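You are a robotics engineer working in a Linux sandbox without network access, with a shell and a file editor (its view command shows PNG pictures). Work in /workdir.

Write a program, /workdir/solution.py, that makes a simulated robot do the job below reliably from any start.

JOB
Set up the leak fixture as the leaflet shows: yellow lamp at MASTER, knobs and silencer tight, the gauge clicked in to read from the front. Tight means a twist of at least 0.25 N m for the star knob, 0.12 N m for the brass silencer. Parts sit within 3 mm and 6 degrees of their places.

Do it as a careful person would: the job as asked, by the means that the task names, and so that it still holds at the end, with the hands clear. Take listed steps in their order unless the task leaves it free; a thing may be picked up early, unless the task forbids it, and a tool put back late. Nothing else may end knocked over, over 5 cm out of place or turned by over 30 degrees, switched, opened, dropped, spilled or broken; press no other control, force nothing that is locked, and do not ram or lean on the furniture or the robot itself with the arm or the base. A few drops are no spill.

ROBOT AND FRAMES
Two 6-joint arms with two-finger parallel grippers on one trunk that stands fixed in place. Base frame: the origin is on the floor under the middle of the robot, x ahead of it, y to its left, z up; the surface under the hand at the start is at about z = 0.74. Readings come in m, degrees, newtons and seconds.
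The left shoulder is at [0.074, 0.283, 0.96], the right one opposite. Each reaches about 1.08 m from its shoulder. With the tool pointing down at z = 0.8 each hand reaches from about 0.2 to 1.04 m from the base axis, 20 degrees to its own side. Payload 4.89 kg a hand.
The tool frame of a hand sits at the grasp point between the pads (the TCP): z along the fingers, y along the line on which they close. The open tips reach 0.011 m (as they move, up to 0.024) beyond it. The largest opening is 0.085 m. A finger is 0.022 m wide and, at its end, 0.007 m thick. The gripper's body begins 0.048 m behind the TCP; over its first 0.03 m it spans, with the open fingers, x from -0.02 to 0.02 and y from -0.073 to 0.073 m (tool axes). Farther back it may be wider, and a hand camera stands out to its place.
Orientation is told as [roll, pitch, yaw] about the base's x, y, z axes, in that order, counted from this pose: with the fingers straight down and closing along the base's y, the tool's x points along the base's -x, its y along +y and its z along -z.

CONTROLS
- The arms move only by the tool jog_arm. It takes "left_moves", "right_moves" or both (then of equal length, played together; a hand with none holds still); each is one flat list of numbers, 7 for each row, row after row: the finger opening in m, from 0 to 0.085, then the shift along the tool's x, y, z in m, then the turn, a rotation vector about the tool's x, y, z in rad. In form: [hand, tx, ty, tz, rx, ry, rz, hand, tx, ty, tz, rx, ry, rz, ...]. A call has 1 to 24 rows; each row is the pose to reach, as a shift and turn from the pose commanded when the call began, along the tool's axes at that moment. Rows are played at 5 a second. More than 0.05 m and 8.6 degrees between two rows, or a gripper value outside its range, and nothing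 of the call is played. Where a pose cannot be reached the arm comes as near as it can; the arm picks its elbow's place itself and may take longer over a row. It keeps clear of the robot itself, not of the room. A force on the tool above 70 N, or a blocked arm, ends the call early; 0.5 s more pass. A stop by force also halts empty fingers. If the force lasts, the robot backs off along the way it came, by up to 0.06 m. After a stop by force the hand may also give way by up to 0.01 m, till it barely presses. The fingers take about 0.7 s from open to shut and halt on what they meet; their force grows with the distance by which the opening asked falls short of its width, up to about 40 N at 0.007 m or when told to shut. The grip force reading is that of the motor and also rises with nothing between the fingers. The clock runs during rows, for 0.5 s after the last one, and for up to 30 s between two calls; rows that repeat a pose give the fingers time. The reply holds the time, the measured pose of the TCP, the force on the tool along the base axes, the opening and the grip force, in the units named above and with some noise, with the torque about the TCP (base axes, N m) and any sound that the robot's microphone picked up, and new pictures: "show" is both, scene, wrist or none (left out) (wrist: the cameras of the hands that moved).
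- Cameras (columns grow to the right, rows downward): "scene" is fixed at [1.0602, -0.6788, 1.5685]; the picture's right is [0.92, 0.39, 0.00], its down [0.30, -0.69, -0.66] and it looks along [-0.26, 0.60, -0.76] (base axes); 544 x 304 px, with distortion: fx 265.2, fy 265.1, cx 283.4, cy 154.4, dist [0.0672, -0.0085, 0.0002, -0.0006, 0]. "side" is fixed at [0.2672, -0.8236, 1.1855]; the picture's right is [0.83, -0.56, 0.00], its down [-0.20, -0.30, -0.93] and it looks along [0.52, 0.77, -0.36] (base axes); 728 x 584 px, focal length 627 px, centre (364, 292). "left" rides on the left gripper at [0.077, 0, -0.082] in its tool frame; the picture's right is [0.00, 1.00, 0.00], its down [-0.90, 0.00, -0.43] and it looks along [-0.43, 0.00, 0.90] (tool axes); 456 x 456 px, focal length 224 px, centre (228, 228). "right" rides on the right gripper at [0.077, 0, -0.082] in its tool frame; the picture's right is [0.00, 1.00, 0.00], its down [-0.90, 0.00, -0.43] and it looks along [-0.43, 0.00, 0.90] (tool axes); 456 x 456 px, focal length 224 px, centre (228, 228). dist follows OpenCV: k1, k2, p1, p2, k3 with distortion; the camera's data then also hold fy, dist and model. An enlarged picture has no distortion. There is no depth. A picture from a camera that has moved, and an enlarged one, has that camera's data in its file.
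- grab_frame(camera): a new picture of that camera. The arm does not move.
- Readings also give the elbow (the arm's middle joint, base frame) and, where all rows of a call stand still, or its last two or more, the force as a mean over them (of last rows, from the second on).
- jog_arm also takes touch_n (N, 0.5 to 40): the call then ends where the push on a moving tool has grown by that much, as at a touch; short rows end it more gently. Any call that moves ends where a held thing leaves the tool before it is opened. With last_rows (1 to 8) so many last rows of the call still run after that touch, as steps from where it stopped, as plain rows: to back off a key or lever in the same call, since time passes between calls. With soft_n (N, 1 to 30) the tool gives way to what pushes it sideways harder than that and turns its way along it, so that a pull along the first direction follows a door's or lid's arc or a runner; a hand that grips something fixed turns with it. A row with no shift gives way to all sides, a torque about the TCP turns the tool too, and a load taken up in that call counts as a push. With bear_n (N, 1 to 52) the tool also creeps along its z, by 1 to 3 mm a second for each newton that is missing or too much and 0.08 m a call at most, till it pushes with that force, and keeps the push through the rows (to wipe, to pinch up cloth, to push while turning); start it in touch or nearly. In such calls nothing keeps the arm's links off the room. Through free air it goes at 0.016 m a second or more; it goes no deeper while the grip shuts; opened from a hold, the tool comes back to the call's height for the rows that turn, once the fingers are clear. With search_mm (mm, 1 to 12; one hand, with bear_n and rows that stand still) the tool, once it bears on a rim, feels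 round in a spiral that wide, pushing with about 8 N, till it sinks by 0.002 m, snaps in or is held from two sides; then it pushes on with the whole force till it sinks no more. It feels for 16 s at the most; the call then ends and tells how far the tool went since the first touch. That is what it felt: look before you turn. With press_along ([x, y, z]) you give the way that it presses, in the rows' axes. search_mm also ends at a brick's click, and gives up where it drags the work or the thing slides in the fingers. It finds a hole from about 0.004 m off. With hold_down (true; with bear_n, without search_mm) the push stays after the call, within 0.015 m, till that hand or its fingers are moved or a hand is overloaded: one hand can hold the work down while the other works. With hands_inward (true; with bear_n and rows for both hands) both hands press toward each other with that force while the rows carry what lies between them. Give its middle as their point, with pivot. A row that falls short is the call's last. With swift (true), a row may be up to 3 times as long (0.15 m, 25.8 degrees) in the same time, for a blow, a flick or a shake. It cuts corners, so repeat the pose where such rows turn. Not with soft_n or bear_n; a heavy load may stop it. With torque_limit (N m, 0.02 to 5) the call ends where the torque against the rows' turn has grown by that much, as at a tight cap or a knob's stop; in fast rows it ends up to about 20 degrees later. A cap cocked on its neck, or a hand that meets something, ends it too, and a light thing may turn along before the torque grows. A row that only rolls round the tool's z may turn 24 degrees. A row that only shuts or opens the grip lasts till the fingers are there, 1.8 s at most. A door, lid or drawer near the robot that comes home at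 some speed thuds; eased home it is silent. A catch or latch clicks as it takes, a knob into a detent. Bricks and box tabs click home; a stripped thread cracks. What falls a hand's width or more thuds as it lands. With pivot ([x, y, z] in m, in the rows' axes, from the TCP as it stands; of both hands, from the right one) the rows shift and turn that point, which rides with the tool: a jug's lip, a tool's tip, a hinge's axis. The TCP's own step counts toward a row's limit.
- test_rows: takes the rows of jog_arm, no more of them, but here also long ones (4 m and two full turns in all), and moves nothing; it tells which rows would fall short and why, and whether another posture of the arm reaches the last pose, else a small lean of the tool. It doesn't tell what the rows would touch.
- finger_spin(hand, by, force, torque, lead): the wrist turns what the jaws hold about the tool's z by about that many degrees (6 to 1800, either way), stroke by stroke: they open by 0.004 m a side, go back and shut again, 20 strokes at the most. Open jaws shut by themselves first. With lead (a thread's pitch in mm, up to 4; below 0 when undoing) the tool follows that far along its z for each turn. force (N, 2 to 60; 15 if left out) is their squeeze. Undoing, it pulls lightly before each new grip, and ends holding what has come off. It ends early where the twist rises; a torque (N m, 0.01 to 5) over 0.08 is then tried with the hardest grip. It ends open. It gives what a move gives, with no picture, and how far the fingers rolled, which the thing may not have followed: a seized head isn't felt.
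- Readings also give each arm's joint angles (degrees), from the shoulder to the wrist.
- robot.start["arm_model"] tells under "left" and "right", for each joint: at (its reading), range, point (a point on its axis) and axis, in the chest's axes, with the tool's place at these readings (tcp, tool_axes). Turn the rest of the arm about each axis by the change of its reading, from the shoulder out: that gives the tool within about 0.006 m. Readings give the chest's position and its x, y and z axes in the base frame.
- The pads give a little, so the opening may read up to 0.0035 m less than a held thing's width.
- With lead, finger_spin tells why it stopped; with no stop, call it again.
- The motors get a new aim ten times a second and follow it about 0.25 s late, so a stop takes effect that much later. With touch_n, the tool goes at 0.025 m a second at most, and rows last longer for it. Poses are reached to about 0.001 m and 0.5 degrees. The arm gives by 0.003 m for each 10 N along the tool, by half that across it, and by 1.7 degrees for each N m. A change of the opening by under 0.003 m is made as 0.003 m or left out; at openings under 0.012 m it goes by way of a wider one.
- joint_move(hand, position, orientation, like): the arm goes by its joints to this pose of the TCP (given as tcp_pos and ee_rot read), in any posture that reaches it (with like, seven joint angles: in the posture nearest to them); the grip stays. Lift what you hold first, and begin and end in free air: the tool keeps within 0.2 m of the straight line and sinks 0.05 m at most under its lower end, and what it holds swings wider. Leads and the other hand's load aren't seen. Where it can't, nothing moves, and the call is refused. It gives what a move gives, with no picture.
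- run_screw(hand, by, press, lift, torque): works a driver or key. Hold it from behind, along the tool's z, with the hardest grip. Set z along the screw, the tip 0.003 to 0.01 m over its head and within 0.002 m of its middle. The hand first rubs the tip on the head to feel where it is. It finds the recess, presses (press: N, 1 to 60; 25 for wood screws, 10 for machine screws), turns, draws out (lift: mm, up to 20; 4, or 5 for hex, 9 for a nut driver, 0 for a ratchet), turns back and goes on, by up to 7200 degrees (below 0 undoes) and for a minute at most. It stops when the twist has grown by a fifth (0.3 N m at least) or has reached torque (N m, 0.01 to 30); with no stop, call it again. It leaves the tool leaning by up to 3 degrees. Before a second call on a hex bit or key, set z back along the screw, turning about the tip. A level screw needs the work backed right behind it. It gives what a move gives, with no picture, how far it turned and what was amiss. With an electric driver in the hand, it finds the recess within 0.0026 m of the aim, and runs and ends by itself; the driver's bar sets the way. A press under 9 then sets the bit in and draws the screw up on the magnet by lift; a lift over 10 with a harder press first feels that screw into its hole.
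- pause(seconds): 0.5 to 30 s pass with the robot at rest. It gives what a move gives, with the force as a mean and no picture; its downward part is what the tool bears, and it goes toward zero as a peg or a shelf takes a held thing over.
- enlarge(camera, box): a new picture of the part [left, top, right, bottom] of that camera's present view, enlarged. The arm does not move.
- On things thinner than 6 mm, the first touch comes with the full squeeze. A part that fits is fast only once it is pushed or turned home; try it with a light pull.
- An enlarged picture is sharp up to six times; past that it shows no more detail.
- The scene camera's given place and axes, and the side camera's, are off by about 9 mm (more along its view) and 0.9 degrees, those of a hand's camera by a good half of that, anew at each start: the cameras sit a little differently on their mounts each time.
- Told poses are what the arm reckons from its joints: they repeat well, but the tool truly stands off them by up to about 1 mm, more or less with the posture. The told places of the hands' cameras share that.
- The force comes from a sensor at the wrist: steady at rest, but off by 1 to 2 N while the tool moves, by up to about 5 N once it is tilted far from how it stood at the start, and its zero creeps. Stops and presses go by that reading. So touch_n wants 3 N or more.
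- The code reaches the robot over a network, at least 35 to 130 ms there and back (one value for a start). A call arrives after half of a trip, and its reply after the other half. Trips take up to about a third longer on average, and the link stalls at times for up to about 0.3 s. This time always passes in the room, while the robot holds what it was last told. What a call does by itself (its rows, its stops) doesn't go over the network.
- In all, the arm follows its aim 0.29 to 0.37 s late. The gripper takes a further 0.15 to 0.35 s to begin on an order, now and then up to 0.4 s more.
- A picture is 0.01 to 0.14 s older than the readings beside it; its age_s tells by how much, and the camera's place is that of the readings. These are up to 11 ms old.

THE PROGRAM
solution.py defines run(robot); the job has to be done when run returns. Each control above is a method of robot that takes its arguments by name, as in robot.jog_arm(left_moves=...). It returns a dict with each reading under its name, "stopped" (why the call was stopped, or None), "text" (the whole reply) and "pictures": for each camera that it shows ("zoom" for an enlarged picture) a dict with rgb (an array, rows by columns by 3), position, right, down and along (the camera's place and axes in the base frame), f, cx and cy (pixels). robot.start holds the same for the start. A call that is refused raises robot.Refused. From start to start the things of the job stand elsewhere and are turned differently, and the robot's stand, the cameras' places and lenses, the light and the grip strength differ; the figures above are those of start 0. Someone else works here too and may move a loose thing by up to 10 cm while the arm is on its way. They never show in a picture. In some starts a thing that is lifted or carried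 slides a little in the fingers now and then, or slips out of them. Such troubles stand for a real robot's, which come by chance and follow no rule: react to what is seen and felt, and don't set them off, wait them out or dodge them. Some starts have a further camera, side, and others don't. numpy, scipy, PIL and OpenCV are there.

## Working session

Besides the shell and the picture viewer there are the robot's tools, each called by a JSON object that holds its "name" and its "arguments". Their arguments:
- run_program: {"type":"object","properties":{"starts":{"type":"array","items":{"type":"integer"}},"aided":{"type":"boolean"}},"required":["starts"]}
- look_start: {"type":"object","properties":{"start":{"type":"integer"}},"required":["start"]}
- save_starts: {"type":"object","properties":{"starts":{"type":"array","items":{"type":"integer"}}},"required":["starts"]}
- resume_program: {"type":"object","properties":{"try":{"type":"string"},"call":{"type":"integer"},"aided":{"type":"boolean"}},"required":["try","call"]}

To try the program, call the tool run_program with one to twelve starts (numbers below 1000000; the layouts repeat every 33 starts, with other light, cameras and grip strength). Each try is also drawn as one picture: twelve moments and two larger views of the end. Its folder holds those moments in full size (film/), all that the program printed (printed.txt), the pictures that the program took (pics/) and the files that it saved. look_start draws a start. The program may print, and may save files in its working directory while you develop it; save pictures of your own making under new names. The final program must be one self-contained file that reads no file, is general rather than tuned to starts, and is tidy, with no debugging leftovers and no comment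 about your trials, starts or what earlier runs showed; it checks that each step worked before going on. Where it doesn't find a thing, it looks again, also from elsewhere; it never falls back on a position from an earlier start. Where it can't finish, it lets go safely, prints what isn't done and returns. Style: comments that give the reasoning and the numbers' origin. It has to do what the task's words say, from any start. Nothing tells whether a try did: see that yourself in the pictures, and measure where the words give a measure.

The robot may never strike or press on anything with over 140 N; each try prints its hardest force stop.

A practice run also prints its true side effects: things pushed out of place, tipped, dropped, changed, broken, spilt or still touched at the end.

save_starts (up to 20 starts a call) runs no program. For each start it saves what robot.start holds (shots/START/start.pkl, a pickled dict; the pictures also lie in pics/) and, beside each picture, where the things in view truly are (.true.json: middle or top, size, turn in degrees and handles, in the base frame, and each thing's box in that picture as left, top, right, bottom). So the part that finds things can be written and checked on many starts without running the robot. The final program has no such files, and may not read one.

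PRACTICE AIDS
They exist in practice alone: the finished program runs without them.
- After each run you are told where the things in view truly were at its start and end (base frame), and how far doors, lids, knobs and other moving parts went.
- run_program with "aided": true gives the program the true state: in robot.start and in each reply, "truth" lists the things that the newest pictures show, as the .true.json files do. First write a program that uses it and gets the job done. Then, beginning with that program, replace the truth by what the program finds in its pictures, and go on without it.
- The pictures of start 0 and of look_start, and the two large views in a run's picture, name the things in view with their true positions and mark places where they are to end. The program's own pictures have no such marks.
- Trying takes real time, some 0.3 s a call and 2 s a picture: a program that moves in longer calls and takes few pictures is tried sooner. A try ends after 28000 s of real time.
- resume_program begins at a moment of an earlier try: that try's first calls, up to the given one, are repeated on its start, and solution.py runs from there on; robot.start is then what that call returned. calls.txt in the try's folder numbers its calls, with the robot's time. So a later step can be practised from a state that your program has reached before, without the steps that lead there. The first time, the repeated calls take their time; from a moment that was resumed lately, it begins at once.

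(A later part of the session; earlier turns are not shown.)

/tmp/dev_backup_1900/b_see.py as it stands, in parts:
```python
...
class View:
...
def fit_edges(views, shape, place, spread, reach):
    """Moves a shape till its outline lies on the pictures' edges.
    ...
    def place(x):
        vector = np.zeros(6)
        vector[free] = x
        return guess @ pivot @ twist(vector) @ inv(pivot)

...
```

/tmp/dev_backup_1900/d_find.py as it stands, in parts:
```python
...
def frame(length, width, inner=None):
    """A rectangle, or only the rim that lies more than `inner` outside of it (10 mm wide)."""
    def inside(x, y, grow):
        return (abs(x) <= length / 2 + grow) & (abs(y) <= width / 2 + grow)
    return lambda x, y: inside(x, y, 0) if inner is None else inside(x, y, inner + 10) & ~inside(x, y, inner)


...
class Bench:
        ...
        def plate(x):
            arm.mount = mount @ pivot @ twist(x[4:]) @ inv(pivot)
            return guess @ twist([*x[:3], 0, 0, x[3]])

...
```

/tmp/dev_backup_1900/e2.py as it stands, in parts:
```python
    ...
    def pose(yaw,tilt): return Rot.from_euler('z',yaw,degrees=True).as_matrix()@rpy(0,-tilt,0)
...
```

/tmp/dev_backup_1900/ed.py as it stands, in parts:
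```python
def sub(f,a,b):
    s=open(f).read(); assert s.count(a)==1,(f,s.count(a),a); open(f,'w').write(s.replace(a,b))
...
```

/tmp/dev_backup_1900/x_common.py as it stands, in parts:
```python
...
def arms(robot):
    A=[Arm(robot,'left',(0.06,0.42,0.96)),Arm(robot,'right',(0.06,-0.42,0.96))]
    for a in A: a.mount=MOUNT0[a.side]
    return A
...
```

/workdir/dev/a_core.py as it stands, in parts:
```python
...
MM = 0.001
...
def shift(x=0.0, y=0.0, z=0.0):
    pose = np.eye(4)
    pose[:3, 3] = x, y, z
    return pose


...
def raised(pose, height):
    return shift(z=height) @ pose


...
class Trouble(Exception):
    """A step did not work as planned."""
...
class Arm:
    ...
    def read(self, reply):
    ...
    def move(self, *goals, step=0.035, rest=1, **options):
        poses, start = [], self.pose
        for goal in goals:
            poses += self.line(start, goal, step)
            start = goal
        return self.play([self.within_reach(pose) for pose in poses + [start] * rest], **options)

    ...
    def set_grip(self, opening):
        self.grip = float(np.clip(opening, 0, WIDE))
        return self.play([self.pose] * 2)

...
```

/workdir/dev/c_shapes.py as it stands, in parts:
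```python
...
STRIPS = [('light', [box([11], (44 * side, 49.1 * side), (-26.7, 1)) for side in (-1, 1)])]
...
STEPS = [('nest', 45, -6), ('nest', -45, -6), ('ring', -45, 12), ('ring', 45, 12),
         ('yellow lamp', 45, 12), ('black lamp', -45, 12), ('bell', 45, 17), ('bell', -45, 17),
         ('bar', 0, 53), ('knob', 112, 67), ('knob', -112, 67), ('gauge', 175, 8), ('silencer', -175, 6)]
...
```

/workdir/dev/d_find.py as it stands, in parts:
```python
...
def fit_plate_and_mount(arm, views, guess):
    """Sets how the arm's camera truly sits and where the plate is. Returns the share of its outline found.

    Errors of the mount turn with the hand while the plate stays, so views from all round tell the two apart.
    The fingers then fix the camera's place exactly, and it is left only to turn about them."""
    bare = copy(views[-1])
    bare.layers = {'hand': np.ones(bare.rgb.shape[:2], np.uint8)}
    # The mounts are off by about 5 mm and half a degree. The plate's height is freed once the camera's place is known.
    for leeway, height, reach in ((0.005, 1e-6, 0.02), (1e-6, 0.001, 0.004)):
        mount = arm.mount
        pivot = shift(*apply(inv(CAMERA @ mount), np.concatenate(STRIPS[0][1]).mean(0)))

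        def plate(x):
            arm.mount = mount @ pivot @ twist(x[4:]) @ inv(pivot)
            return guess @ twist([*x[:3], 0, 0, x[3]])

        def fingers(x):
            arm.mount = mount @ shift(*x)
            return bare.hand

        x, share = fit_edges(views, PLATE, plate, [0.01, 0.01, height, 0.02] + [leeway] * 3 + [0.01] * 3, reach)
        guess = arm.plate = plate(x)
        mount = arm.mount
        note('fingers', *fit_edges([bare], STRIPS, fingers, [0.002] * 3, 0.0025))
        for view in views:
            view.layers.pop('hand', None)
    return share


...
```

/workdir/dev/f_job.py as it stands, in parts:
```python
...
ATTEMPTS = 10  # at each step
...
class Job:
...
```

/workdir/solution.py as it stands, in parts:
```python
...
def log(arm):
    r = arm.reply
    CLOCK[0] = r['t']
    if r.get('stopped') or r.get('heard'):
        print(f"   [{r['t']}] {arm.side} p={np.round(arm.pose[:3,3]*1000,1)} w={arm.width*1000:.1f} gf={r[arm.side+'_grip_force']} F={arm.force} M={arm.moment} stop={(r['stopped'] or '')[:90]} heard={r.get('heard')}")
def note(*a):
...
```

```bash
cd /workdir; cut -c1-150 runs/029_start18/printed.txt | tail -n +10
```

```text
   [489.9] right p=[887.8  62.2 869.7] w=36.8 gf=36.7 F=[-0.6  0.8 -0.6] M=[ 0.16 -0.05  0.05] stop=stopped in row 6 (right hand): the force on the to
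[489.9] pull True 0.00 
[494.4] turning left 10.00 54 156 
29 grip 47 47.7 yaw 0 p [ 601.4 -451.3 1038.9] err [-1.4 -1.3  1.1] [ 0.   0.1 -0.4] F [ 0.23 -0.76  0.14]
26 grip 53 53.1 yaw 54 p [890.2  62.2 899.1] err [ 0.2  0.5 -0. ] [0.  0.1 0.1] F [0.7 0.6 0.5]
3 grip 53 53.1 yaw 54 p [891.   61.5 899.2] err [ 0.3 -0.6 -0.2] [0.  0.1 0.1] F [0.67 0.55 0.04]
3 grip 53 53.1 yaw 54 p [891.3  62.6 899.2] err [-0.8 -0.2  0. ] [-0.1  0.1 -0.4] F [0.68 0.56 0.02]
12 grip 53 53.1 yaw 54 p [890.4  61.9 869. ] err [0.3 0.1 0. ] [ 0.3 -0.3  0. ] F [0.8 0.4 0. ]
2 grip 32 36.8 yaw 54 p [890.   62.2 869. ] err [-0.   0.5 -0. ] [-0.3 -0.1  0.1] F [1.38 0.33 0.15]
8 grip 32 36.8 yaw -102 p [889.9  61.7 868.6] err [-2.4 -1.1  0.4] [ 0.  -0.   0.2] F [-4.  -3.6  2. ]
[518.9] stroke 1610.40 156.24 0.04 None 
2 grip 53 53.6 yaw -102 p [889.9  61.6 868.6] err [-0.1  0.   0. ] [ 0.  -0.1  0.1] F [-0.03  0.81  0.24]
9 grip 53 53.6 yaw 54 p [890.   62.  868.5] err [ 0.5  0.5 -0. ] [-0.2  0.1 -0.1] F [ 1.1  0.6 -0.4]
2 grip 32 36.8 yaw 54 p [890.   61.9 868.6] err [ 0.1 -0.1 -0.1] [-0.  0.  0.] F [ 1.13  0.62 -0.42]
8 grip 32 36.8 yaw -102 p [890.2  62.1 867.7] err [-1.9 -0.9  0.7] [-0.1 -0.   0.2] F [-6.4 -4.2  0.4]
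[528.2] stroke 1454.06 156.23 0.02 None 
2 grip 53 52.8 yaw -103 p [890.1  62.1 867.7] err [-0.  -0.1  0. ] [ 0.1 -0.1  0.3] F [ 0.41  0.01 -0.37]
9 grip 53 52.8 yaw 54 p [891.6  62.3 868.3] err [-0.8 -0.6 -0.2] [-0.  -0.  -0.2] F [0.9 0.5 0.1]
2 grip 32 36.8 yaw 54 p [890.9  63.  868.4] err [-0.2  1.  -0.1] [-0.3 -0.1  0.1] F [-1.07  2.25  0.37]
8 grip 32 36.8 yaw -103 p [889.9  61.3 867.8] err [-2.9 -1.   0.2] [-0.1 -0.2  0.5] F [-1.2 -5.1  2. ]
[537.8] stroke 1297.53 156.51 0.03 None 
2 grip 53 53.6 yaw -103 p [889.9  61.2 867.8] err [-0.1  0.   0. ] [ 0.1 -0.   0.3] F [ 1.    0.78 -0.39]
9 grip 53 53.6 yaw 54 p [889.7  62.  866.9] err [0.7 0.8 0.4] [-0.1 -0.3  0.3] F [1.  0.7 0.3]
2 grip 32 36.0 yaw 53 p [889.9  61.7 867. ] err [ 0.1 -0.3 -0.1] [ 0.  -0.   0.1] F [1.07 0.67 0.06]
8 grip 32 36.0 yaw -102 p [890.5  62.1 866.5] err [-1.8 -0.6  0.8] [ 0.3 -0.3  0. ] F [-6.  -1.8 -0.5]
[546.8] stroke 1140.72 156.10 0.02 None 
2 grip 53 52.8 yaw -102 p [890.4  62.1 866.5] err [-0.  -0.1  0. ] [0.  0.  0.2] F [ 0.15 -0.2  -0.53]
9 grip 53 52.8 yaw 54 p [891.1  62.4 867.6] err [-0.6 -0.1 -0.6] [0.3 0.1 0.1] F [ 0.7  0.5 -0.3]
2 grip 32 36.5 yaw 54 p [890.6  62.7 867.9] err [ 0.   0.6 -0.3] [-0.1 -0.  -0.1] F [-2.95  2.11  0.12]
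8 grip 32 36.5 yaw -102 p [890.   61.5 867.1] err [-2.7 -1.  -0.3] [ 0.3 -0.3 -0.2] F [-4.8 -3.2  3.4]
[556.0] stroke 984.43 155.90 0.04 None 
2 grip 53 53.1 yaw -102 p [889.9  61.5 867. ] err [-0.  -0.1  0.1] [-0.1  0.   0.1] F [0.37 0.11 0.18]
9 grip 53 53.1 yaw 54 p [890.7  61.9 866. ] err [ 0.2 -0.1  0.4] [-0.2  0.  -0.3] F [0.7 0.8 0.3]
2 grip 32 36.8 yaw 54 p [890.2  62.  866.5] err [ 0.1  0.5 -0.5] [-0.1  0.1  0. ] F [-1.26  0.98  0.14]
8 grip 32 36.8 yaw -102 p [890.2  62.2 865.8] err [-1.9 -0.9  0.4] [-0.   0.1  0.3] F [-8.  -1.2 -0.2]
[565.1] stroke 828.45 156.33 0.03 None 
2 grip 53 53.6 yaw -103 p [890.   62.1 865.8] err [-0.1 -0.2  0. ] [ 0.1 -0.1  0.3] F [ 0.18  0.23 -1.02]
9 grip 53 53.6 yaw 54 p [891.3  62.3 866.1] err [-0.6 -0.3 -0.2] [0.  0.1 0. ] F [0.4 0.6 0. ]
2 grip 32 36.8 yaw 54 p [890.9  62.6 866.3] err [-0.   0.5 -0.2] [-0.2 -0.1  0.1] F [-0.78  2.73  0.04]
8 grip 32 36.8 yaw -102 p [889.8  61.3 866. ] err [-2.9 -1.1 -0.2] [-0.2 -0.3  0.2] F [-0.3 -4.1  1.8]
[574.3] stroke 671.82 156.21 0.04 None 
2 grip 53 53.6 yaw -102 p [889.8  61.3 866. ] err [0. 0. 0.] [ 0.  -0.   0.1] F [ 0.88 -0.02 -0.16]
9 grip 53 53.6 yaw 54 p [890.3  61.7 865.1] err [0.6 0.1 0.1] [-0.1 -0.2  0. ] F [ 1.   0.6 -0.3]
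2 grip 32 36.5 yaw 54 p [890.2  62.  865.4] err [-0.2  0.3 -0.3] [-0.1  0.1 -0.1] F [1.34 2.03 0.51]
8 grip 32 36.5 yaw -102 p [890.2  62.  864.8] err [-2.1 -0.9  0.3] [ 0.  -0.4  0. ] F [-3.8 -3.5  0.5]
[583.4] stroke 515.51 156.04 0.05 None 
2 grip 53 53.1 yaw -102 p [890.2  61.9 864.8] err [-0.1  0.   0. ] [0.  0.  0.2] F [-0.25  0.3  -0.4 ]
9 grip 53 53.1 yaw 54 p [890.8  61.8 865. ] err [ 0.1 -0.2 -0.3] [ 0.1 -0.1 -0.3] F [0.8 0.5 0.1]
2 grip 32 36.0 yaw 54 p [890.3  62.2 865.2] err [-0.1  0.6 -0.2] [-0.1  0.3 -0. ] F [1.63 0.44 0.36]
8 grip 32 36.0 yaw -102 p [890.1  61.7 864.4] err [-2.4 -0.9  0.2] [ 0.2 -0.2  0.2] F [-2.  -3.9  0.6]
[592.2] stroke 359.27 156.28 0.04 None 
2 grip 53 52.8 yaw -102 p [890.1  61.7 864.4] err [0. 0. 0.] [ 0. -0. -0.] F [ 0.87  0.76 -0.41]
9 grip 53 52.8 yaw 54 p [890.8  62.4 864.3] err [-0.3  0.1 -0. ] [0.2 0.2 0.2] F [ 0.8  1.1 -0.7]
2 grip 32 36.5 yaw 54 p [890.6  62.6 864.7] err [-0.1  0.3 -0.4] [-0.1  0.   0. ] F [ 0.33  1.31 -0.39]
20 grip 32 36.5 yaw -102 p [890.1  61.5 864.1] err [-2.6 -0.9  0. ] [ 0.1 -0.4  0. ] F [-2.3 -3.6  0.2]
[603.5] stroke 202.99 156.06 0.05 None 
2 grip 53 53.6 yaw -102 p [890.1  61.4 864.1] err [-0.1  0.   0. ] [0.  0.  0.1] F [ 0.31  0.63 -0.54]
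9 grip 53 53.6 yaw 54 p [890.8  62.3 863.9] err [-0.3  0.1 -0.2] [-0.3 -0.1 -0.1] F [ 0.8  0.7 -0.6]
2 grip 32 36.8 yaw 54 p [890.7  62.3 863.6] err [0.1 0.1 0.3] [-0.1  0.   0. ] F [0.26 2.12 0.14]
   [611.8] left p=[890.8  62.1 863.5] w=36.8 gf=23.1 F=[2.3 2.1 0.1] M=[-0.4   0.19 -0.18] stop=stopped in row 6 (left hand): the torque grew by the a
20 grip 32 36.8 yaw 24 p [890.8  62.1 863.5] err [-1.8 -0.3  0.3] [ -22.1    0.4 -124.3] F [2.3 2.1 0.1]
[611.8] stroke 46.83 29.77 -0.18 stopped in row 6 (left hand): the torque grew by the amount  
2 grip 53 53.6 yaw 25 p [890.8  62.  863.5] err [ 0.  -0.1 -0. ] [-0.1  0.  -0.6] F [1.3  1.13 0.05]
2 grip 0 36.8 yaw 25 p [890.8  62.1 863.7] err [-0.1  0.1 -0.2] [-0. -0. -0.] F [1.32 0.87 0.21]
3 grip 0 36.8 yaw 22 p [890.8  62.  863.7] err [ 0.  -0.1 -0. ] [-0.1 -0.1 -0.3] F [ 2.1  -0.08  1.01]
[616.4] creep 31.87 0.24 
3 grip 0 36.8 yaw 19 p [890.8  62.1 863.7] err [-0.1  0.1  0. ] [ 0.   0.  -0.3] F [ 1.51 -0.34  0.78]
[617.8] creep 34.59 0.14 
3 grip 0 36.8 yaw 16 p [890.8  62.  863.7] err [-0.  -0.1 -0. ] [-0.  0. -0.] F [2.11 0.03 0.76]
[619.1] creep 37.59 0.14 
3 grip 0 36.8 yaw 13 p [890.7  62.  863.6] err [ 0.1 -0.   0.1] [0. 0. 0.] F [0.92 0.39 0.16]
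[620.4] creep 40.59 0.30 
3 grip 0 36.8 yaw 10 p [890.7  62.  863.6] err [-0. -0.  0.] [-0.  -0.1 -0.1] F [ 1.06 -0.07  0.15]
[621.8] creep 43.49 0.45 
3 grip 0 36.8 yaw 7 p [890.7  62.  863.4] err [-0.  -0.   0.2] [ 0.1 -0.   0.2] F [ 1.52 -0.31  0.64]
[623.1] creep 46.71 0.22 
3 grip 0 36.8 yaw 5 p [890.8  61.9 863.4] err [-0.1 -0.1  0. ] [-0.1  0.  -0.4] F [1.24 0.69 0.18]
[624.4] creep 49.31 0.20 
3 grip 0 36.5 yaw 1 p [890.7  61.9 863.4] err [ 0. -0. -0.] [-0.1 -0.1  0.2] F [ 0.92 -0.12  0.15]
[625.8] creep 52.49 0.50 
3 grip 0 36.0 yaw -2 p [890.7  61.9 863.4] err [-0.1 -0.   0. ] [0.1 0.4 0.3] F [0.88 0.3  0.51]
[627.1] creep 55.79 0.23 
3 grip 0 36.0 yaw -4 p [890.7  61.9 863.4] err [-0.1 -0.   0. ] [-0.1 -0.1 -0.5] F [ 1.77 -0.1   0.78]
[628.5] creep 58.29 0.41 
3 grip 0 35.5 yaw -8 p [890.6  61.8 863.4] err [ 0.  -0.1 -0. ] [ 0.  -0.1  0.1] F [1.02 0.65 1.09]
[629.8] creep 61.39 0.52 
3 grip 0 36.0 yaw -10 p [890.6  61.9 863.3] err [-0.   0.1  0.1] [ 0.1  0.  -0.2] F [0.61 0.61 0.69]
[631.2] creep 64.21 0.37 
3 grip 0 36.0 yaw -13 p [890.5  61.9 863.3] err [ 0. -0. -0.] [ 0.1 -0.1 -0.1] F [-0.37  0.21  0.38]
[632.5] creep 67.13 0.39 
2 grip 53 53.6 yaw -14 p [890.5  61.9 863.3] err [-0. -0.  0.] [0.2 0.1 1.1] F [0.79 0.94 0.56]
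4 grip 53 53.6 yaw -14 p [890.2  62.  908.8] err [ 0.2  0.  -0.5] [ 0.  -0.1 -0. ] F [1.  0.6 0.4]
7 grip 85 85.1 yaw -14 p [876.2  66.5 930.7] err [-0.1 -0.2  0.1] [-0.5 -0.   0. ] F [ 1.19  0.79 -0.36]
[637.9] check knob [-1.  -0.5 -0.1] [ 0.4  0.9 63.7] 0.90 0 1.12 | truth-believed [-1.3 -0.9 -1.1] yaw 94.0 tilt 0
The fixture is set up.
24 grip 85 85.1 yaw 0 p [ 600.2  450.2 1039.3] err [-0.2  0.2  0.7] [ 0.5  0.2 -0.1] F [ 0.84 -0.16 -1.01]
6 grip 47 47.7 yaw 0 p [ 600.2 -450.2 1040.1] err [-0.2 -0.2 -0.1] [-0.1  0.1  0.1] F [ 0.7  -0.5  -0.09]
```

```bash
cd /workdir/dev; cat > r.py <<'E'
RESUME=('025_start16',3); ATTEMPTS=3; del STEPS[4:]
E
./mk r.py
```

```text
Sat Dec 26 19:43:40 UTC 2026
```

{"name": "resume_program", "arguments": {"try": "025_start16", "call": 120, "aided": true}}

```text
start 16: the program ran to its end; ended at 349 s after 53 calls; force stops 0; side effects: none; picture: runs/030_start16/film.png
truly, at the start (base frame, m): nylon nest middle [0.789, 0.228, 0.755], turned 103.0 degrees; seal ring middle [0.75, -0.234, 0.754], turned -91.0 degrees; master marker lamp middle [0.783, 0.019, 0.753], turned -147.0 degrees; test bell middle [0.772, 0.367, 0.758], turned -104.0 degrees; nylon nest middle [0.675, 0.216, 0.755], turned -172.0 degrees; seal ring middle [0.748, -0.324, 0.754], turned -91.0 degrees; marker lamp middle [0.784, 0.106, 0.753], turned 16.0 degrees; test bell middle [0.654, 0.395, 0.758], turned -37.0 degrees; clamp bar middle [0.672, 0.037, 0.747], turned -116.0 degrees; star knob middle [0.834, -0.319, 0.752], turned -63.0 degrees; star knob middle [0.833, -0.216, 0.752], turned -87.0 degrees; pressure gauge middle [0.982, 0.43, 0.767], turned -38.0 degrees; brass silencer middle [0.962, 0.369, 0.773],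 turned -108.0 degrees; seal rest middle [0.749, -0.279, 0.746], turned -91.0 degrees
truly, at the end (base frame, m): nylon nest middle [0.89, 0.095, 0.77], turned 66.0 degrees; seal ring middle [0.89, 0.094, 0.776], turned -8.0 degrees; master marker lamp middle [0.783, 0.019, 0.753], turned -147.0 degrees; test bell middle [0.772, 0.367, 0.758], turned -104.0 degrees; nylon nest middle [0.89, 0.005, 0.77], turned 157.0 degrees; seal ring middle [0.889, 0.005, 0.776], turned -53.0 degrees; marker lamp middle [0.784, 0.106, 0.753], turned 16.0 degrees; test bell middle [0.654, 0.395, 0.758], turned -37.0 degrees; clamp bar middle [0.672, 0.037, 0.747], turned -116.0 degrees; star knob middle [0.834, -0.319, 0.752], turned -63.0 degrees; star knob middle [0.833, -0.216, 0.752], turned -87.0 degrees; pressure gauge middle [0.982, 0.43, 0.767], turned -38.0 degrees; brass silencer middle [0.962, 0.369, 0.773], turned -108.0 degrees; seal rest middle [0.749, -0.279, 0.746], turned -91.0 degrees
[232.4] ===== ring 45 
STATE 3 call 104
[238.7] inspect ring [ 0.75  -0.236  0.752] [ 0.7507 -0.2367  0.752 ] -0.00 0.00 0.03 | truth-believed [139.  241.   21.5] yaw -53.0 tilt 0
[242.0] hunt ring [ 0.75  -0.236  0.765] None 
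[245.3] hunt ring [ 0.88  -0.15   0.765] None 
[249.4] hunt ring [ 0.6   -0.15   0.765] None 
[254.8] hunt ring [ 0.88  -0.45   0.765] None 
[258.9] hunt ring [ 0.6   -0.45   0.765] None 
[266.2] hunt ring [0.88  0.15  0.765] [0.892 0.086 0.765] 
[275.3] examine ring [0.9 0.1 0.8] -172.17 27.87 0.92 [array([0.892, 0.098, 0.765]), array([0.892, 0.086, 0.765])] | truth-believed [1.7 1.2 0.1] yaw -74.0 tilt 27
[275.3] leg 11.69 right -23.40 46.28 False 
[302.1] hover ring [1.9 0.  0. ] -0.00 0.79 | truth-believed [1.7 1.2 0.1] yaw -74.0 tilt 27
[315.8] in hand ring [-0.7  1.2  3.1] 6.41 0.98 5.30 | truth-believed [-0.9  1.4  2.3] yaw -12.0 tilt 7
[318.1] in hand ring [-0.   0.3 -0.2] 0.28 0.98 0.42 | truth-believed [-0.1  0.6 -1. ] yaw -8.0 tilt 0
   [323.0] right p=[870.4 109.1 811.3] w=4.6 gf=35.3 F=[0.4 1.1 2. ] M=[-0.09  0.   -0.02] stop=stopped in row 6 (right hand): the force on the tool changed by as much as was asked; the  heard=None
[323.0] above its depth -1.58 
[323.0] above its depth -1.58 
[333.7] pressed -0.73 
[337.6] check ring [ 0.7  0.2 -1.4] [ 0.4 -0.5 -0. ] 0.67 0 0.65 | truth-believed [ 0.  -0.2 -1.3] yaw -8.0 tilt 0
The fixture is set up.
```

```bash
cd /workdir; cut -c1-190 runs/030_start16/printed.txt
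```

```text
[232.4] ===== ring 45 
STATE 3 call 104
[238.7] inspect ring [ 0.75  -0.236  0.752] [ 0.7507 -0.2367  0.752 ] -0.00 0.00 0.03 | truth-believed [139.  241.   21.5] yaw -53.0 tilt 0
[242.0] hunt ring [ 0.75  -0.236  0.765] None 
[245.3] hunt ring [ 0.88  -0.15   0.765] None 
[249.4] hunt ring [ 0.6   -0.15   0.765] None 
[254.8] hunt ring [ 0.88  -0.45   0.765] None 
[258.9] hunt ring [ 0.6   -0.45   0.765] None 
[266.2] hunt ring [0.88  0.15  0.765] [0.892 0.086 0.765] 
[275.3] examine ring [0.9 0.1 0.8] -172.17 27.87 0.92 [array([0.892, 0.098, 0.765]), array([0.892, 0.086, 0.765])] | truth-believed [1.7 1.2 0.1] yaw -74.0 tilt 27
[275.3] leg 11.69 right -23.40 46.28 False 
[302.1] hover ring [1.9 0.  0. ] -0.00 0.79 | truth-believed [1.7 1.2 0.1] yaw -74.0 tilt 27
[315.8] in hand ring [-0.7  1.2  3.1] 6.41 0.98 5.30 | truth-believed [-0.9  1.4  2.3] yaw -12.0 tilt 7
[318.1] in hand ring [-0.   0.3 -0.2] 0.28 0.98 0.42 | truth-believed [-0.1  0.6 -1. ] yaw -8.0 tilt 0
   [323.0] right p=[870.4 109.1 811.3] w=4.6 gf=35.3 F=[0.4 1.1 2. ] M=[-0.09  0.   -0.02] stop=stopped in row 6 (right hand): the force on the tool changed by as much as was asked; the  hea
[323.0] above its depth -1.58 
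[323.0] above its depth -1.58 
[333.7] pressed -0.73 
[337.6] check ring [ 0.7  0.2 -1.4] [ 0.4 -0.5 -0. ] 0.67 0 0.65 | truth-believed [ 0.  -0.2 -1.3] yaw -8.0 tilt 0
The fixture is set up.
```

```bash
cd /workdir/dev; cat > /tmp/e.py <<'E'
import sys; sys.path.insert(0,'/workdir/dev')
from ed import *
sub('d_find.py',"note('fingers', *fit_edges([bare], STRIPS, fingers, [0.002] * 3, 0.0025))","fit_edges([bare], STRIPS, fingers, [0.002] * 3, 0.0025)")
s=open('a_core.py').read()
open('a_core.py','w').write('''"""Sets up the leak fixture in the leaflet's order: nests, seal rings, lamps, bells, clamp bar, star knobs,
gauge and silencer.

Only the hands' cameras are used. A survey finds the plate and the parts by their colours; close-ups then
measure each part by fitting its known shape to the picture's edges, before it is gripped, while it is held
and once it is in place. A part that has been moved or has fallen is looked for anew.
Lengths are in metres unless marked as mm, angles in degrees, and poses in the base frame.
"""

'''+s)
E
python3 /tmp/e.py
cat > mkfinal <<'E'
#!/bin/bash
cd /workdir/dev; cat a_core.py b_see.py c_shapes.py d_find.py e_plan.py f_job.py | grep -v '^ *note(\|^ *log(self)' > ${1:-../solution.py}; python3 -m py_compile ${1:-../solution.py}; wc -l ${1:-../solution.py}; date
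E
chmod +x mkfinal; ./mkfinal /tmp/final.py; grep -n "note\|log(" /tmp/final.py; python3 -m pyflakes /tmp/final.py; awk 'length>120' /tmp/final.py | wc -l
cat > drop2.py <<'E'
import random
_slid = Job.has_slid; DONE = set()
def has_slid(self):
    arm, part, grip, width = self.load
    if self.n not in DONE and arm.pose[0, 3] > 0.8:
        DONE.add(self.n)
        rnd = random.Random(f'{self.n} {self.arms[0].plate[1, 3]:.3f} {SEED}')
        a, r = rnd.uniform(0, 6.28), rnd.uniform(2, 16) * MM
        arm.move(shift(r * np.cos(a), r * np.sin(a), rnd.uniform(0, 0.01)) @ arm.pose)
        arm.set_grip(width + 0.02); arm.move(raised(arm.pose, 0.04)); arm.set_grip(0)
        print('DROPPED at', np.round(arm.pose[:3, 3], 3), round(r / MM))
        raise Trouble('dropped on purpose')
    return _slid(self)
Job.has_slid = has_slid
SEED = 1
ATTEMPTS = 4
E
cat fast.py drop2.py > r.py; ./mk r.py
```

```text
1611 /tmp/final.py
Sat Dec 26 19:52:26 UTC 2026
1283:        """Looks whether the part has moved in the fingers, and if so notes how it is held now."""
16
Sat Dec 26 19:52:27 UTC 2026
python3.13: No module named pyflakes
```

{"name": "run_program", "arguments": {"starts": [0,2,3,4], "aided": true}}

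```text
start 0: the program ran to its end; ended at 937 s after 439 calls; force stops 0; side effects: none; picture: runs/031_start0/film.png
truly, at the start (base frame, m): nylon nest middle [0.688, 0.089, 0.755], turned -48.0 degrees; seal ring middle [0.62, -0.272, 0.754], turned -68.0 degrees; master marker lamp middle [0.791, -0.125, 0.753], turned 44.0 degrees; test bell middle [0.682, 0.253, 0.758], turned 165.0 degrees; nylon nest middle [0.809, 0.134, 0.755], turned 166.0 degrees; seal ring middle [0.654, -0.356, 0.754], turned -68.0 degrees; marker lamp middle [0.779, -0.019, 0.753], turned -91.0 degrees; test bell middle [0.94, 0.416, 0.758], turned 127.0 degrees; clamp bar middle [0.609, -0.088, 0.747], turned -157.0 degrees; star knob middle [0.927, -0.342, 0.752], turned -75.0 degrees; star knob middle [0.962, -0.419, 0.752], turned -118.0 degrees; pressure gauge middle [0.809, 0.294, 0.767], turned -39.0 degrees; brass silencer middle [0.91, 0.185, 0.751], turned 162.0 degrees; seal rest middle [0.637, -0.314, 0.746], turned -68.0 degrees; fittings holder middle [0.8, 0.268, 0.75], turned -109.0 degrees
truly, at the end (base frame, m): nylon nest middle [0.89, -0.095, 0.77], turned -39.0 degrees; seal ring middle [0.891, -0.005, 0.776], turned -63.0 degrees; master marker lamp middle [0.89, -0.006, 0.787], turned 172.0 degrees; test bell middle [0.89, -0.096, 0.797], turned -177.0 degrees; nylon nest middle [0.89, -0.005, 0.77], turned 126.0 degrees; seal ring middle [0.891, -0.095, 0.776], turned -166.0 degrees; marker lamp middle [0.89, -0.096, 0.787], turned -71.0 degrees; test bell middle [0.89, -0.004, 0.797], turned 86.0 degrees; clamp bar middle [1.024, -0.062, 0.747], turned -90.0 degrees; star knob middle [0.927, -0.342, 0.752], turned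 -75.0 degrees; star knob middle [0.962, -0.419, 0.752], turned -118.0 degrees; pressure gauge middle [0.809, 0.294, 0.767], turned -39.0 degrees; brass silencer middle [0.91, 0.185, 0.751], turned 162.0 degrees; seal rest middle [0.637, -0.314, 0.746], turned -68.0 degrees; fittings holder middle [0.8, 0.268, 0.75], turned -109.0 degrees
0.765] 
[766.0] examine bell [ 0.9 -0.1  0.8] 177.40 21.66 0.92 [array([ 0.896, -0.124,  0.765]), array([ 0.894, -0.064,  0. | truth-believed [-0.3 -0.1 -1.3] yaw 138.0 tilt 21
[766.0] leg 7.99 right -13.78 21.66 False 
[774.7] hover bell [-0.3  0.5  0. ] -0.00 0.86 | truth-believed [-0.3 -0.1 -1.3] yaw 138.0 tilt 21
[789.1] in hand bell [-0.5 -0.4 -0.2] 0.43 1.00 0.75 | truth-believed [-0.3 -0.4 -1.2] yaw -177.0 tilt 1
   [795.3] right p=[890.6 -95.  807.7] w=58.0 gf=39.2 F=[-0.4 -0.5  1.4] M=[ 0.13 -0.05  0.03] stop=stopped in row 14 (right hand): the force on the tool changed by as much as was asked; the heard=None
[795.3] above its depth 1.16 
[795.3] above its depth 1.16 
[800.8] check bell [-0.1 -0.4  0.1] [-1.9  2.7  0. ] 0.76 0 1.96 | truth-believed [-0.3 -0.4 -0.3] yaw -177.0 tilt 0
[800.8] ===== bar 0 
STATE 8 call 382
[805.6] inspect bar [ 0.608 -0.09   0.74 ] [ 0.609  -0.0879  0.74  ] 23.06 0.00 0.95 | truth-believed [1. 2. 0.] yaw -157.0 tilt 0
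[805.6] leg 8.59 right 23.06 15.00 False 
[810.1] hover bar [0.4 0.3 0. ] -0.01 0.98 | truth-believed [ 0.  -0.1  0. ] yaw -157.0 tilt 0
DROPPED at [ 0.893 -0.056  0.922] 4
bar: dropped on purpose
[833.4] holds 0.00 28.00 32.10 
[836.5] check bar [ 1.7 -1.2  1. ] [-1.5  1.1 -1.7] 0.09 0 5.25 | truth-believed [133.6 -11.4 -75.3] yaw -90.0 tilt 180
[841.7] moved bar [ 0.8935 -0.0534  0.74  ] [ 1.012 -0.036  0.74 ] 0.00 0.66 
[845.3] inspect bar [ 1.012 -0.036  0.74 ] [ 1.0171 -0.036   0.74  ] 97.40 0.00 0.12 | truth-believed [ 12. -26.   0.] yaw -90.0 tilt 180
[849.0] hunt bar [ 1.012 -0.036  0.765] [ 1.018 -0.056  0.765] 
[854.8] examine bar [ 1.  -0.1  0.8] -82.63 96.95 0.81 [array([ 1.018, -0.068,  0.765]), array([ 1.018, -0.072,  0. | truth-believed [ 4.5  0.6 -9.8] yaw -90.0 tilt 180
[886.3] dragged [-40.   0.   0.] 
[891.0] hunt bar [ 0.9915 -0.0626  0.765 ] [ 1.016 -0.066  0.765] 
[896.5] examine bar [ 1.  -0.1  0.7] 90.34 0.00 0.87 [array([ 1.018, -0.068,  0.765]), array([ 1.02 , -0.07 ,  0. | truth-believed [-1.8  0.4  0. ] yaw -90.0 tilt 180
bar: there is no room to grip it
[918.1] inspect bar [ 1.0258 -0.0624  0.74  ] [ 1.0255 -0.0634  0.74  ] 90.50 0.00 0.78 | truth-believed [-1.8  0.4  0. ] yaw -90.0 tilt 180
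bar: there is no room to grip it
[924.7] inspect bar [ 1.0255 -0.0634  0.74  ] [ 1.0256 -0.0628  0.74  ] 90.63 0.00 0.74 | truth-believed [-1.5  1.4  0. ] yaw -90.0 tilt 180
bar: there is no room to grip it
Stopped: the bar could not be fitted. Not done: bar, knob, knob, gauge, silencer

start 2: the program ran to its end; ended at 846 s after 430 calls; force stops 0; side effects: none; picture: runs/031_start2/film.png
truly, at the start (base frame, m): nylon nest middle [0.579, 0.332, 0.755], turned 16.0 degrees; seal ring middle [0.66, -0.325, 0.754], turned -79.0 degrees; master marker lamp middle [0.738, -0.166, 0.753], turned 4.0 degrees; test bell middle [0.914, 0.375, 0.758], turned -97.0 degrees; nylon nest middle [0.568, 0.082, 0.755], turned 76.0 degrees; seal ring middle [0.676, -0.414, 0.754], turned -79.0 degrees; marker lamp middle [0.783, 0.054, 0.753], turned 166.0 degrees; test bell middle [0.731, -0.066, 0.758], turned 129.0 degrees; clamp bar middle [0.631, -0.234, 0.747], turned -5.0 degrees; star knob middle [0.751, -0.327, 0.752], turned -96.0 degrees; star knob middle [0.809, -0.369, 0.752], turned -102.0 degrees; pressure gauge middle [0.806, 0.335, 0.767], turned -16.0 degrees; brass silencer middle [0.811, 0.271, 0.773], turned -86.0 degrees; seal rest middle [0.668, -0.37, 0.746], turned -79.0 degrees
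truly, at the end (base frame, m): nylon nest middle [0.89, -0.005, 0.77], turned -34.0 degrees; seal ring middle [0.89, -0.004, 0.776], turned -63.0 degrees; master marker lamp middle [0.89, -0.005, 0.787], turned 9.0 degrees; test bell middle [0.89, -0.004, 0.797], turned -136.0 degrees; nylon nest middle [0.89, -0.095, 0.77], turned 73.0 degrees; seal ring middle [0.89, -0.095, 0.776], turned 53.0 degrees; marker lamp middle [0.891, -0.095, 0.787], turned 167.0 degrees; test bell middle [0.891, -0.094, 0.797], turned 64.0 degrees; clamp bar middle [0.992, -0.061, 0.747], turned 96.0 degrees; star knob middle [0.751, -0.327, 0.752], turned -96.0 degrees; star knob middle [0.809, -0.369, 0.752], turned -102.0 degrees; pressure gauge middle [0.806, 0.335, 0.767], turned -16.0 degrees; brass silencer middle [0.811, 0.271, 0.773], turned -86.0 degrees; seal rest middle [0.668, -0.37, 0.746], turned -79.0 degrees; fittings holder middle [0.808, 0.307, 0.75], turned -86.0 degrees
[ 0.9 -0.3 -0.1] yaw 47.0 tilt 180
[712.5] in hand bell [-0.  -4.5  0.4] 82.71 0.64 9.08 | truth-believed [-0.1 -0.9 -0.2] yaw 179.0 tilt 90
[714.6] in hand bell [-0.  -0.1  0.1] 90.27 0.63 0.14 | truth-believed [ 0.1  3.9 -0.8] yaw 167.0 tilt 98
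   [719.1] right p=[659.6   6.7 784.5] w=58.0 gf=34.2 F=[-0.4  2.9 -0.9] M=[-0.42 -0.02  0.09] stop=stopped in row 7 (right hand): the force on the tool changed by as much as was asked; the  heard=None
[728.3] hunt bell [ 0.6596 -0.0002  0.765 ] [ 0.666 -0.002  0.765] 
[737.2] examine bell [0.7 0.  0.8] -90.47 90.00 0.61 [array([ 0.666, -0.012,  0.765]), array([0.664, 0.004, 0.765 | truth-believed [ 0.1  0.3 -0. ] yaw 180.0 tilt 90
[737.2] leg 12.88 right 89.53 50.00 False 
[745.3] hover bell [-0.5  0.9  0. ] -0.10 0.93 | truth-believed [ 0.1  0.3 -0. ] yaw 180.0 tilt 90
[764.1] in hand bell [ 0.6 -0.5  0.4] 0.17 1.00 0.97 | truth-believed [ 0.  -0.6  0.2] yaw 65.0 tilt 0
   [770.4] right p=[ 892.  -101.4  808.1] w=57.6 gf=35.1 F=[-1.2 -2.1  2.2] M=[ 0.1  -0.13 -0.23] stop=stopped in row 16 (right hand): the force on the tool changed by as much as was asked; the heard=None
[770.4] above its depth -0.81 
[770.4] above its depth -0.81 
[776.5] check bell [ 0.5 -0.6 -0.3] [-0.1  0.1  0. ] 0.92 0 0.72 | truth-believed [-0.3  0.4 -0.1] yaw 64.0 tilt 0
[776.5] ===== bar 0 
STATE 8 call 393
[781.2] inspect bar [ 0.63  -0.234  0.74 ] [ 0.6312 -0.2339  0.74  ] 174.44 0.00 0.96 | truth-believed [ 1. -0.  0.] yaw -5.0 tilt 0
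[781.2] leg 8.65 right -5.56 15.00 False 
[786.0] hover bar [ 0. -0.  0.] -0.06 0.99 | truth-believed [-0.2 -0.1  0. ] yaw -5.0 tilt 0
DROPPED at [ 0.893 -0.054  0.924] 4
bar: dropped on purpose
[809.4] holds 0.00 28.00 28.00 
[812.6] check bar [ 1.8 -4.2  0.3] [ 2.5  1.9 -2.6] 0.10 0 10.63 | truth-believed [101.7 -11.6 -75.1] yaw 96.0 tilt 180
[817.7] moved bar [ 0.8935 -0.0519  0.74  ] [ 0.996 -0.054  0.74 ] 0.00 1.00 
[821.3] inspect bar [ 0.996 -0.054  0.74 ] [ 0.9932 -0.0604  0.74  ] 95.55 0.00 0.80 | truth-believed [-4. -7.  0.] yaw 96.0 tilt 180
bar: there is no room to grip it
[827.6] inspect bar [ 0.9932 -0.0604  0.74  ] [ 0.9926 -0.0605  0.74  ] 95.58 0.00 0.86 | truth-believed [-1.2 -0.6  0. ] yaw 96.0 tilt 180
bar: there is no room to grip it
[833.7] inspect bar [ 0.9926 -0.0605  0.74  ] [ 0.9926 -0.0605  0.74  ] 95.57 0.00 0.85 | truth-believed [-0.6 -0.5  0. ] yaw 96.0 tilt 180
bar: there is no room to grip it
Stopped: the bar could not be fitted. Not done: bar, knob, knob, gauge, silencer

start 3: the program ran to its end; ended at 898 s after 439 calls; force stops 0; side effects: none; picture: runs/031_start3/film.png
truly, at the start (base frame, m): nylon nest middle [0.638, 0.197, 0.755], turned 124.0 degrees; seal ring middle [0.684, -0.191, 0.754], turned -122.0 degrees; master marker lamp middle [0.794, -0.075, 0.753], turned 7.0 degrees; test bell middle [0.655, 0.335, 0.758], turned -129.0 degrees; nylon nest middle [0.81, 0.187, 0.755], turned -49.0 degrees; seal ring middle [0.636, -0.267, 0.754], turned -122.0 degrees; marker lamp middle [0.813, 0.063, 0.753], turned -55.0 degrees; test bell middle [0.794, 0.306, 0.758], turned 115.0 degrees; clamp bar middle [0.623, 0.011, 0.747], turned 159.0 degrees; star knob middle [0.795, -0.392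, 0.752], turned -76.0 degrees; star knob middle [0.928, -0.38, 0.752], turned -104.0 degrees; pressure gauge middle [0.991, 0.43, 0.761], turned -48.0 degrees; brass silencer middle [0.95, 0.275, 0.773], turned -118.0 degrees; seal rest middle [0.66, -0.229, 0.746], turned -122.0 degrees
truly, at the end (base frame, m): nylon nest middle [0.94, 0.045, 0.77], turned 75.0 degrees; seal ring middle [0.94, 0.034, 0.78], turned -119.0 degrees; master marker lamp middle [0.794, -0.075, 0.753], turned 7.0 degrees; test bell middle [0.655, 0.335, 0.758], turned -129.0 degrees; nylon nest middle [0.94, -0.045, 0.77], turned -24.0 degrees; seal ring middle [0.94, -0.045, 0.776], turned -118.0 degrees; marker lamp middle [0.813, 0.063, 0.753], turned -55.0 degrees; test bell middle [0.794, 0.306, 0.758], turned 115.0 degrees; clamp bar middle [0.623, 0.011, 0.747], turned 159.0 degrees; star knob middle [0.795, -0.392, 0.752], turned -76.0 degrees; star knob middle [0.928, -0.38, 0.752], turned -104.0 degrees; pressure gauge middle [0.991, 0.43, 0.761], turned -48.0 degrees; brass silencer middle [0.95, 0.275, 0.773], turned -118.0 degrees; seal rest middle [0.66, -0.229, 0.746], turned -122.0 degrees
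 yaw -119.0 tilt 34
[684.1] dragged [-28.3 -28.3   0. ] 
[687.9] check ring [ 2.7 -1.8  3. ] [ 0.2 -4.5  0. ] 0.15 0 5.94 | truth-believed [ -0.3 -11.8   3. ] yaw -119.0 tilt 34
[691.2] hunt ring [0.9204 0.0143 0.765 ] [0.95  0.042 0.765] 
[697.2] examine ring [0.9 0.  0.8] 135.79 33.87 0.77 [array([0.948, 0.036, 0.765]), array([0.946, 0.03 , 0.765])] | truth-believed [-0.4  0.1 -0.1] yaw -119.0 tilt 34
[717.2] dragged [-28.3 -28.3   0. ] 
[725.1] check ring [ 2.5 -1.8  3.7] [ 0.7 -3.2  0. ] 0.15 0 5.79 | truth-believed [ -0.3 -11.8   3. ] yaw -119.0 tilt 34
[728.4] hunt ring [0.9206 0.0141 0.765 ] [0.95  0.042 0.765] 
[734.5] examine ring [0.9 0.  0.8] 44.84 33.90 0.78 [array([0.948, 0.036, 0.765]), array([0.946, 0.03 , 0.765])] | truth-believed [-0.6  0.  -0.1] yaw -119.0 tilt 34
[754.9] dragged [-28.3 -28.3   0. ] 
[758.7] check ring [ 2.  -1.5  3.6] [-0.6 -5.5  0.1] 0.16 0 6.08 | truth-believed [ -0.3 -11.8   3. ] yaw -119.0 tilt 34
[762.0] hunt ring [0.9208 0.0142 0.765 ] [0.95  0.042 0.765] 
[768.1] examine ring [0.9 0.  0.8] -8.77 33.86 0.77 [array([0.948, 0.036, 0.765]), array([0.946, 0.03 , 0.765])] | truth-believed [-0.3  0.2 -0.1] yaw -119.0 tilt 34
[788.1] dragged [-28.3 -28.3   0. ] 
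[791.8] check ring [ 1.7 -1.8  3.5] [-0.1 -5.6  0. ] 0.16 0 5.95 | truth-believed [ -0.3 -11.8   3. ] yaw -119.0 tilt 34
[795.2] hunt ring [0.9205 0.014  0.765 ] [0.95  0.042 0.765] 
[801.3] examine ring [0.9 0.  0.8] 44.86 34.01 0.77 [array([0.948, 0.038, 0.765]), array([0.946, 0.03 , 0.765])] | truth-believed [-0.4 -0.1 -0.1] yaw -119.0 tilt 34
[821.4] dragged [-28.3 -28.3   0. ] 
[825.2] check ring [ 2.6 -1.8  3.2] [ 0.  -4.6  0. ] 0.16 0 6.02 | truth-believed [ -0.3 -11.8   3. ] yaw -119.0 tilt 34
[828.5] hunt ring [0.9206 0.0143 0.765 ] [0.95  0.042 0.765] 
[834.6] examine ring [0.9 0.  0.8] 44.84 33.96 0.77 [array([0.948, 0.038, 0.765]), array([0.946, 0.03 , 0.765])] | truth-believed [-0.4 -0.  -0.1] yaw -119.0 tilt 34
[854.2] dragged [-28.3 -28.3   0. ] 
[858.0] check ring [ 2.2 -2.   3.1] [ 0.4 -6.   0.1] 0.16 0 6.19 | truth-believed [ -0.3 -11.8   3. ] yaw -119.0 tilt 34
[861.3] hunt ring [0.9206 0.0142 0.765 ] [0.95  0.042 0.765] 
[867.4] examine ring [0.9 0.  0.8] -55.70 33.90 0.78 [array([0.948, 0.038, 0.765]), array([0.946, 0.03 , 0.765])] | truth-believed [-0.4  0.1 -0.1] yaw -119.0 tilt 34
[887.8] dragged [-28.3 -28.3   0. ] 
Stopped: the ring could not be fitted. Not done: ring, yellow lamp, black lamp, bell, bell, bar, knob, knob, gauge, silencer

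start 4: the program ran to its end; ended at 1015 s after 498 calls; force stops 0; side effects: none; picture: runs/031_start4/film.png
truly, at the start (base frame, m): nylon nest middle [0.834, 0.344, 0.755], turned 92.0 degrees; seal ring middle [0.708, -0.182, 0.754], turned -79.0 degrees; master marker lamp middle [0.784, 0.002, 0.753], turned -75.0 degrees; test bell middle [0.692, 0.287, 0.758], turned -170.0 degrees; nylon nest middle [0.773, 0.18, 0.755], turned 177.0 degrees; seal ring middle [0.726, -0.271, 0.754], turned -79.0 degrees; marker lamp middle [0.757, 0.073, 0.753], turned -76.0 degrees; test bell middle [0.841, 0.581, 0.758], turned -58.0 degrees; clamp bar middle [0.601, 0.052, 0.747], turned 31.0 degrees; star knob middle [0.859, -0.244, 0.752], turned -102.0 degrees; star knob middle [0.782, -0.35, 0.752], turned -88.0 degrees; pressure gauge middle [0.8, 0.425, 0.761], turned -1.0 degrees; brass silencer middle [0.935, 0.357, 0.773], turned -91.0 degrees; seal rest middle [0.717, -0.226, 0.746], turned -79.0 degrees
truly, at the end (base frame, m): nylon nest middle [0.89, 0.005, 0.77], turned 34.0 degrees; seal ring middle [0.89, 0.095, 0.776], turned 50.0 degrees; master marker lamp middle [0.889, 0.096, 0.787], turned 37.0 degrees; test bell middle [0.889, 0.005, 0.797], turned 168.0 degrees; nylon nest middle [0.89, 0.095, 0.77], turned 65.0 degrees; seal ring middle [0.889, 0.005, 0.776], turned -79.0 degrees; marker lamp middle [0.89, 0.005, 0.787], turned -93.0 degrees; test bell middle [0.89, 0.096, 0.797], turned -173.0 degrees; clamp bar middle [0.988, 0.031, 0.747], turned -87.0 degrees; star knob middle [0.859, -0.244, 0.752], turned -102.0 degrees; star knob middle [0.782, -0.35, 0.752], turned -88.0 degrees; pressure gauge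 middle [0.8, 0.425, 0.761], turned -1.0 degrees; brass silencer middle [0.935, 0.357, 0.773], turned -91.0 degrees; seal rest middle [0.717, -0.226, 0.746], turned -79.0 degrees; fittings holder middle [0.936, 0.393, 0.75], turned -91.0 degrees
[-0.03  0.12 -0.01] stop=stopped in row 16 (left hand): the force on the tool changed by as much as was asked; the  heard=None
[814.7] above its depth 0.72 
[814.7] above its depth 0.72 
[821.1] check bell [-1.1 -0.5 -1.1] [-0.7  2.6  0. ] 0.78 0 2.23 | truth-believed [-1.2  0.3  0.5] yaw -173.0 tilt 0
[821.1] ===== bell -45 
STATE 7 call 424
[825.5] inspect bell [0.692 0.288 0.74 ] [0.6918 0.2872 0.74  ] -0.00 0.00 0.90 | truth-believed [ 0. -1.  0.] yaw -170.0 tilt 0
[825.5] leg 8.07 left -0.00 10.00 False 
[829.1] hover bell [ 0.  -0.1  0. ] -0.00 0.91 | truth-believed [ 0.2 -0.2  0. ] yaw -170.0 tilt 0
DROPPED at [0.895 0.004 0.887] 6
bell: dropped on purpose
[858.1] holds 0.00 58.00 32.90 
[864.7] check bell [-0.2 -0.5 -0.6] [ 0.3 -0.6 -0. ] 0.95 0 1.04 | truth-believed [-1.3 -0.7  0.5] yaw 168.0 tilt 0
[867.2] check bell [-0.4 -0.6 -0.7] [ 0.3 -0.6 -0. ] 0.95 0 1.31 | truth-believed [-1.3 -0.7  0.5] yaw 168.0 tilt 0
[867.2] ===== bar 0 
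STATE 8 call 447
[872.1] inspect bar [0.6  0.05 0.74] [0.6013 0.0523 0.74  ] 31.07 0.00 0.81 | truth-believed [1. 2. 0.] yaw 31.0 tilt 0
[872.1] leg 8.87 left 31.07 15.00 False 
[877.2] hover bar [-0.6 -0.7  0. ] -0.02 0.93 | truth-believed [-0.3 -0.3  0. ] yaw 31.0 tilt 0
DROPPED at [0.89  0.043 0.923] 11
bar: dropped on purpose
[904.2] holds 0.00 28.00 33.10 
[907.6] check bar [-1.3 -0.4 -1.2] [-0.2 -2.5  0.1] 0.10 0 5.17 | truth-believed [ 97.7 -19.7 -74.5] yaw -87.0 tilt 180
[912.9] moved bar [0.8905 0.0411 0.74  ] [0.99  0.062 0.74 ] 0.00 1.01 
[916.7] inspect bar [0.99  0.062 0.74 ] [0.9861 0.0623 0.74  ] 92.63 0.00 0.47 | truth-believed [ -2. -31.   0.] yaw -87.0 tilt 180
[920.3] hunt bar [0.99  0.062 0.765] [0.978 0.034 0.765] 
[926.4] examine bar [1.  0.  0.8] 93.20 32.67 0.74 [array([0.98 , 0.036, 0.765]), array([0.982, 0.04 , 0.765])] | truth-believed [ 1.4 -1.3 -7.2] yaw -87.0 tilt 180
bar: there is no room to grip it
[945.5] hunt bar [0.9866 0.0323 0.765 ] [0.978 0.034 0.765] 
[951.5] examine bar [1.  0.  0.8] 93.41 32.51 0.76 [array([0.98 , 0.036, 0.765]), array([0.982, 0.04 , 0.765])] | truth-believed [ 1.4 -1.2 -7.6] yaw -87.0 tilt 180
bar: there is no room to grip it
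[976.5] hunt bar [0.9866 0.0322 0.765 ] [0.978 0.034 0.765] 
[982.6] examine bar [1.  0.  0.8] 93.26 32.49 0.79 [array([0.98 , 0.038, 0.765]), array([0.982, 0.04 , 0.765])] | truth-believed [ 1.6 -1.5 -7.3] yaw -87.0 tilt 180
bar: there is no room to grip it
Stopped: the bar could not be fitted. Not done: bar, knob, knob, gauge, silencer
```

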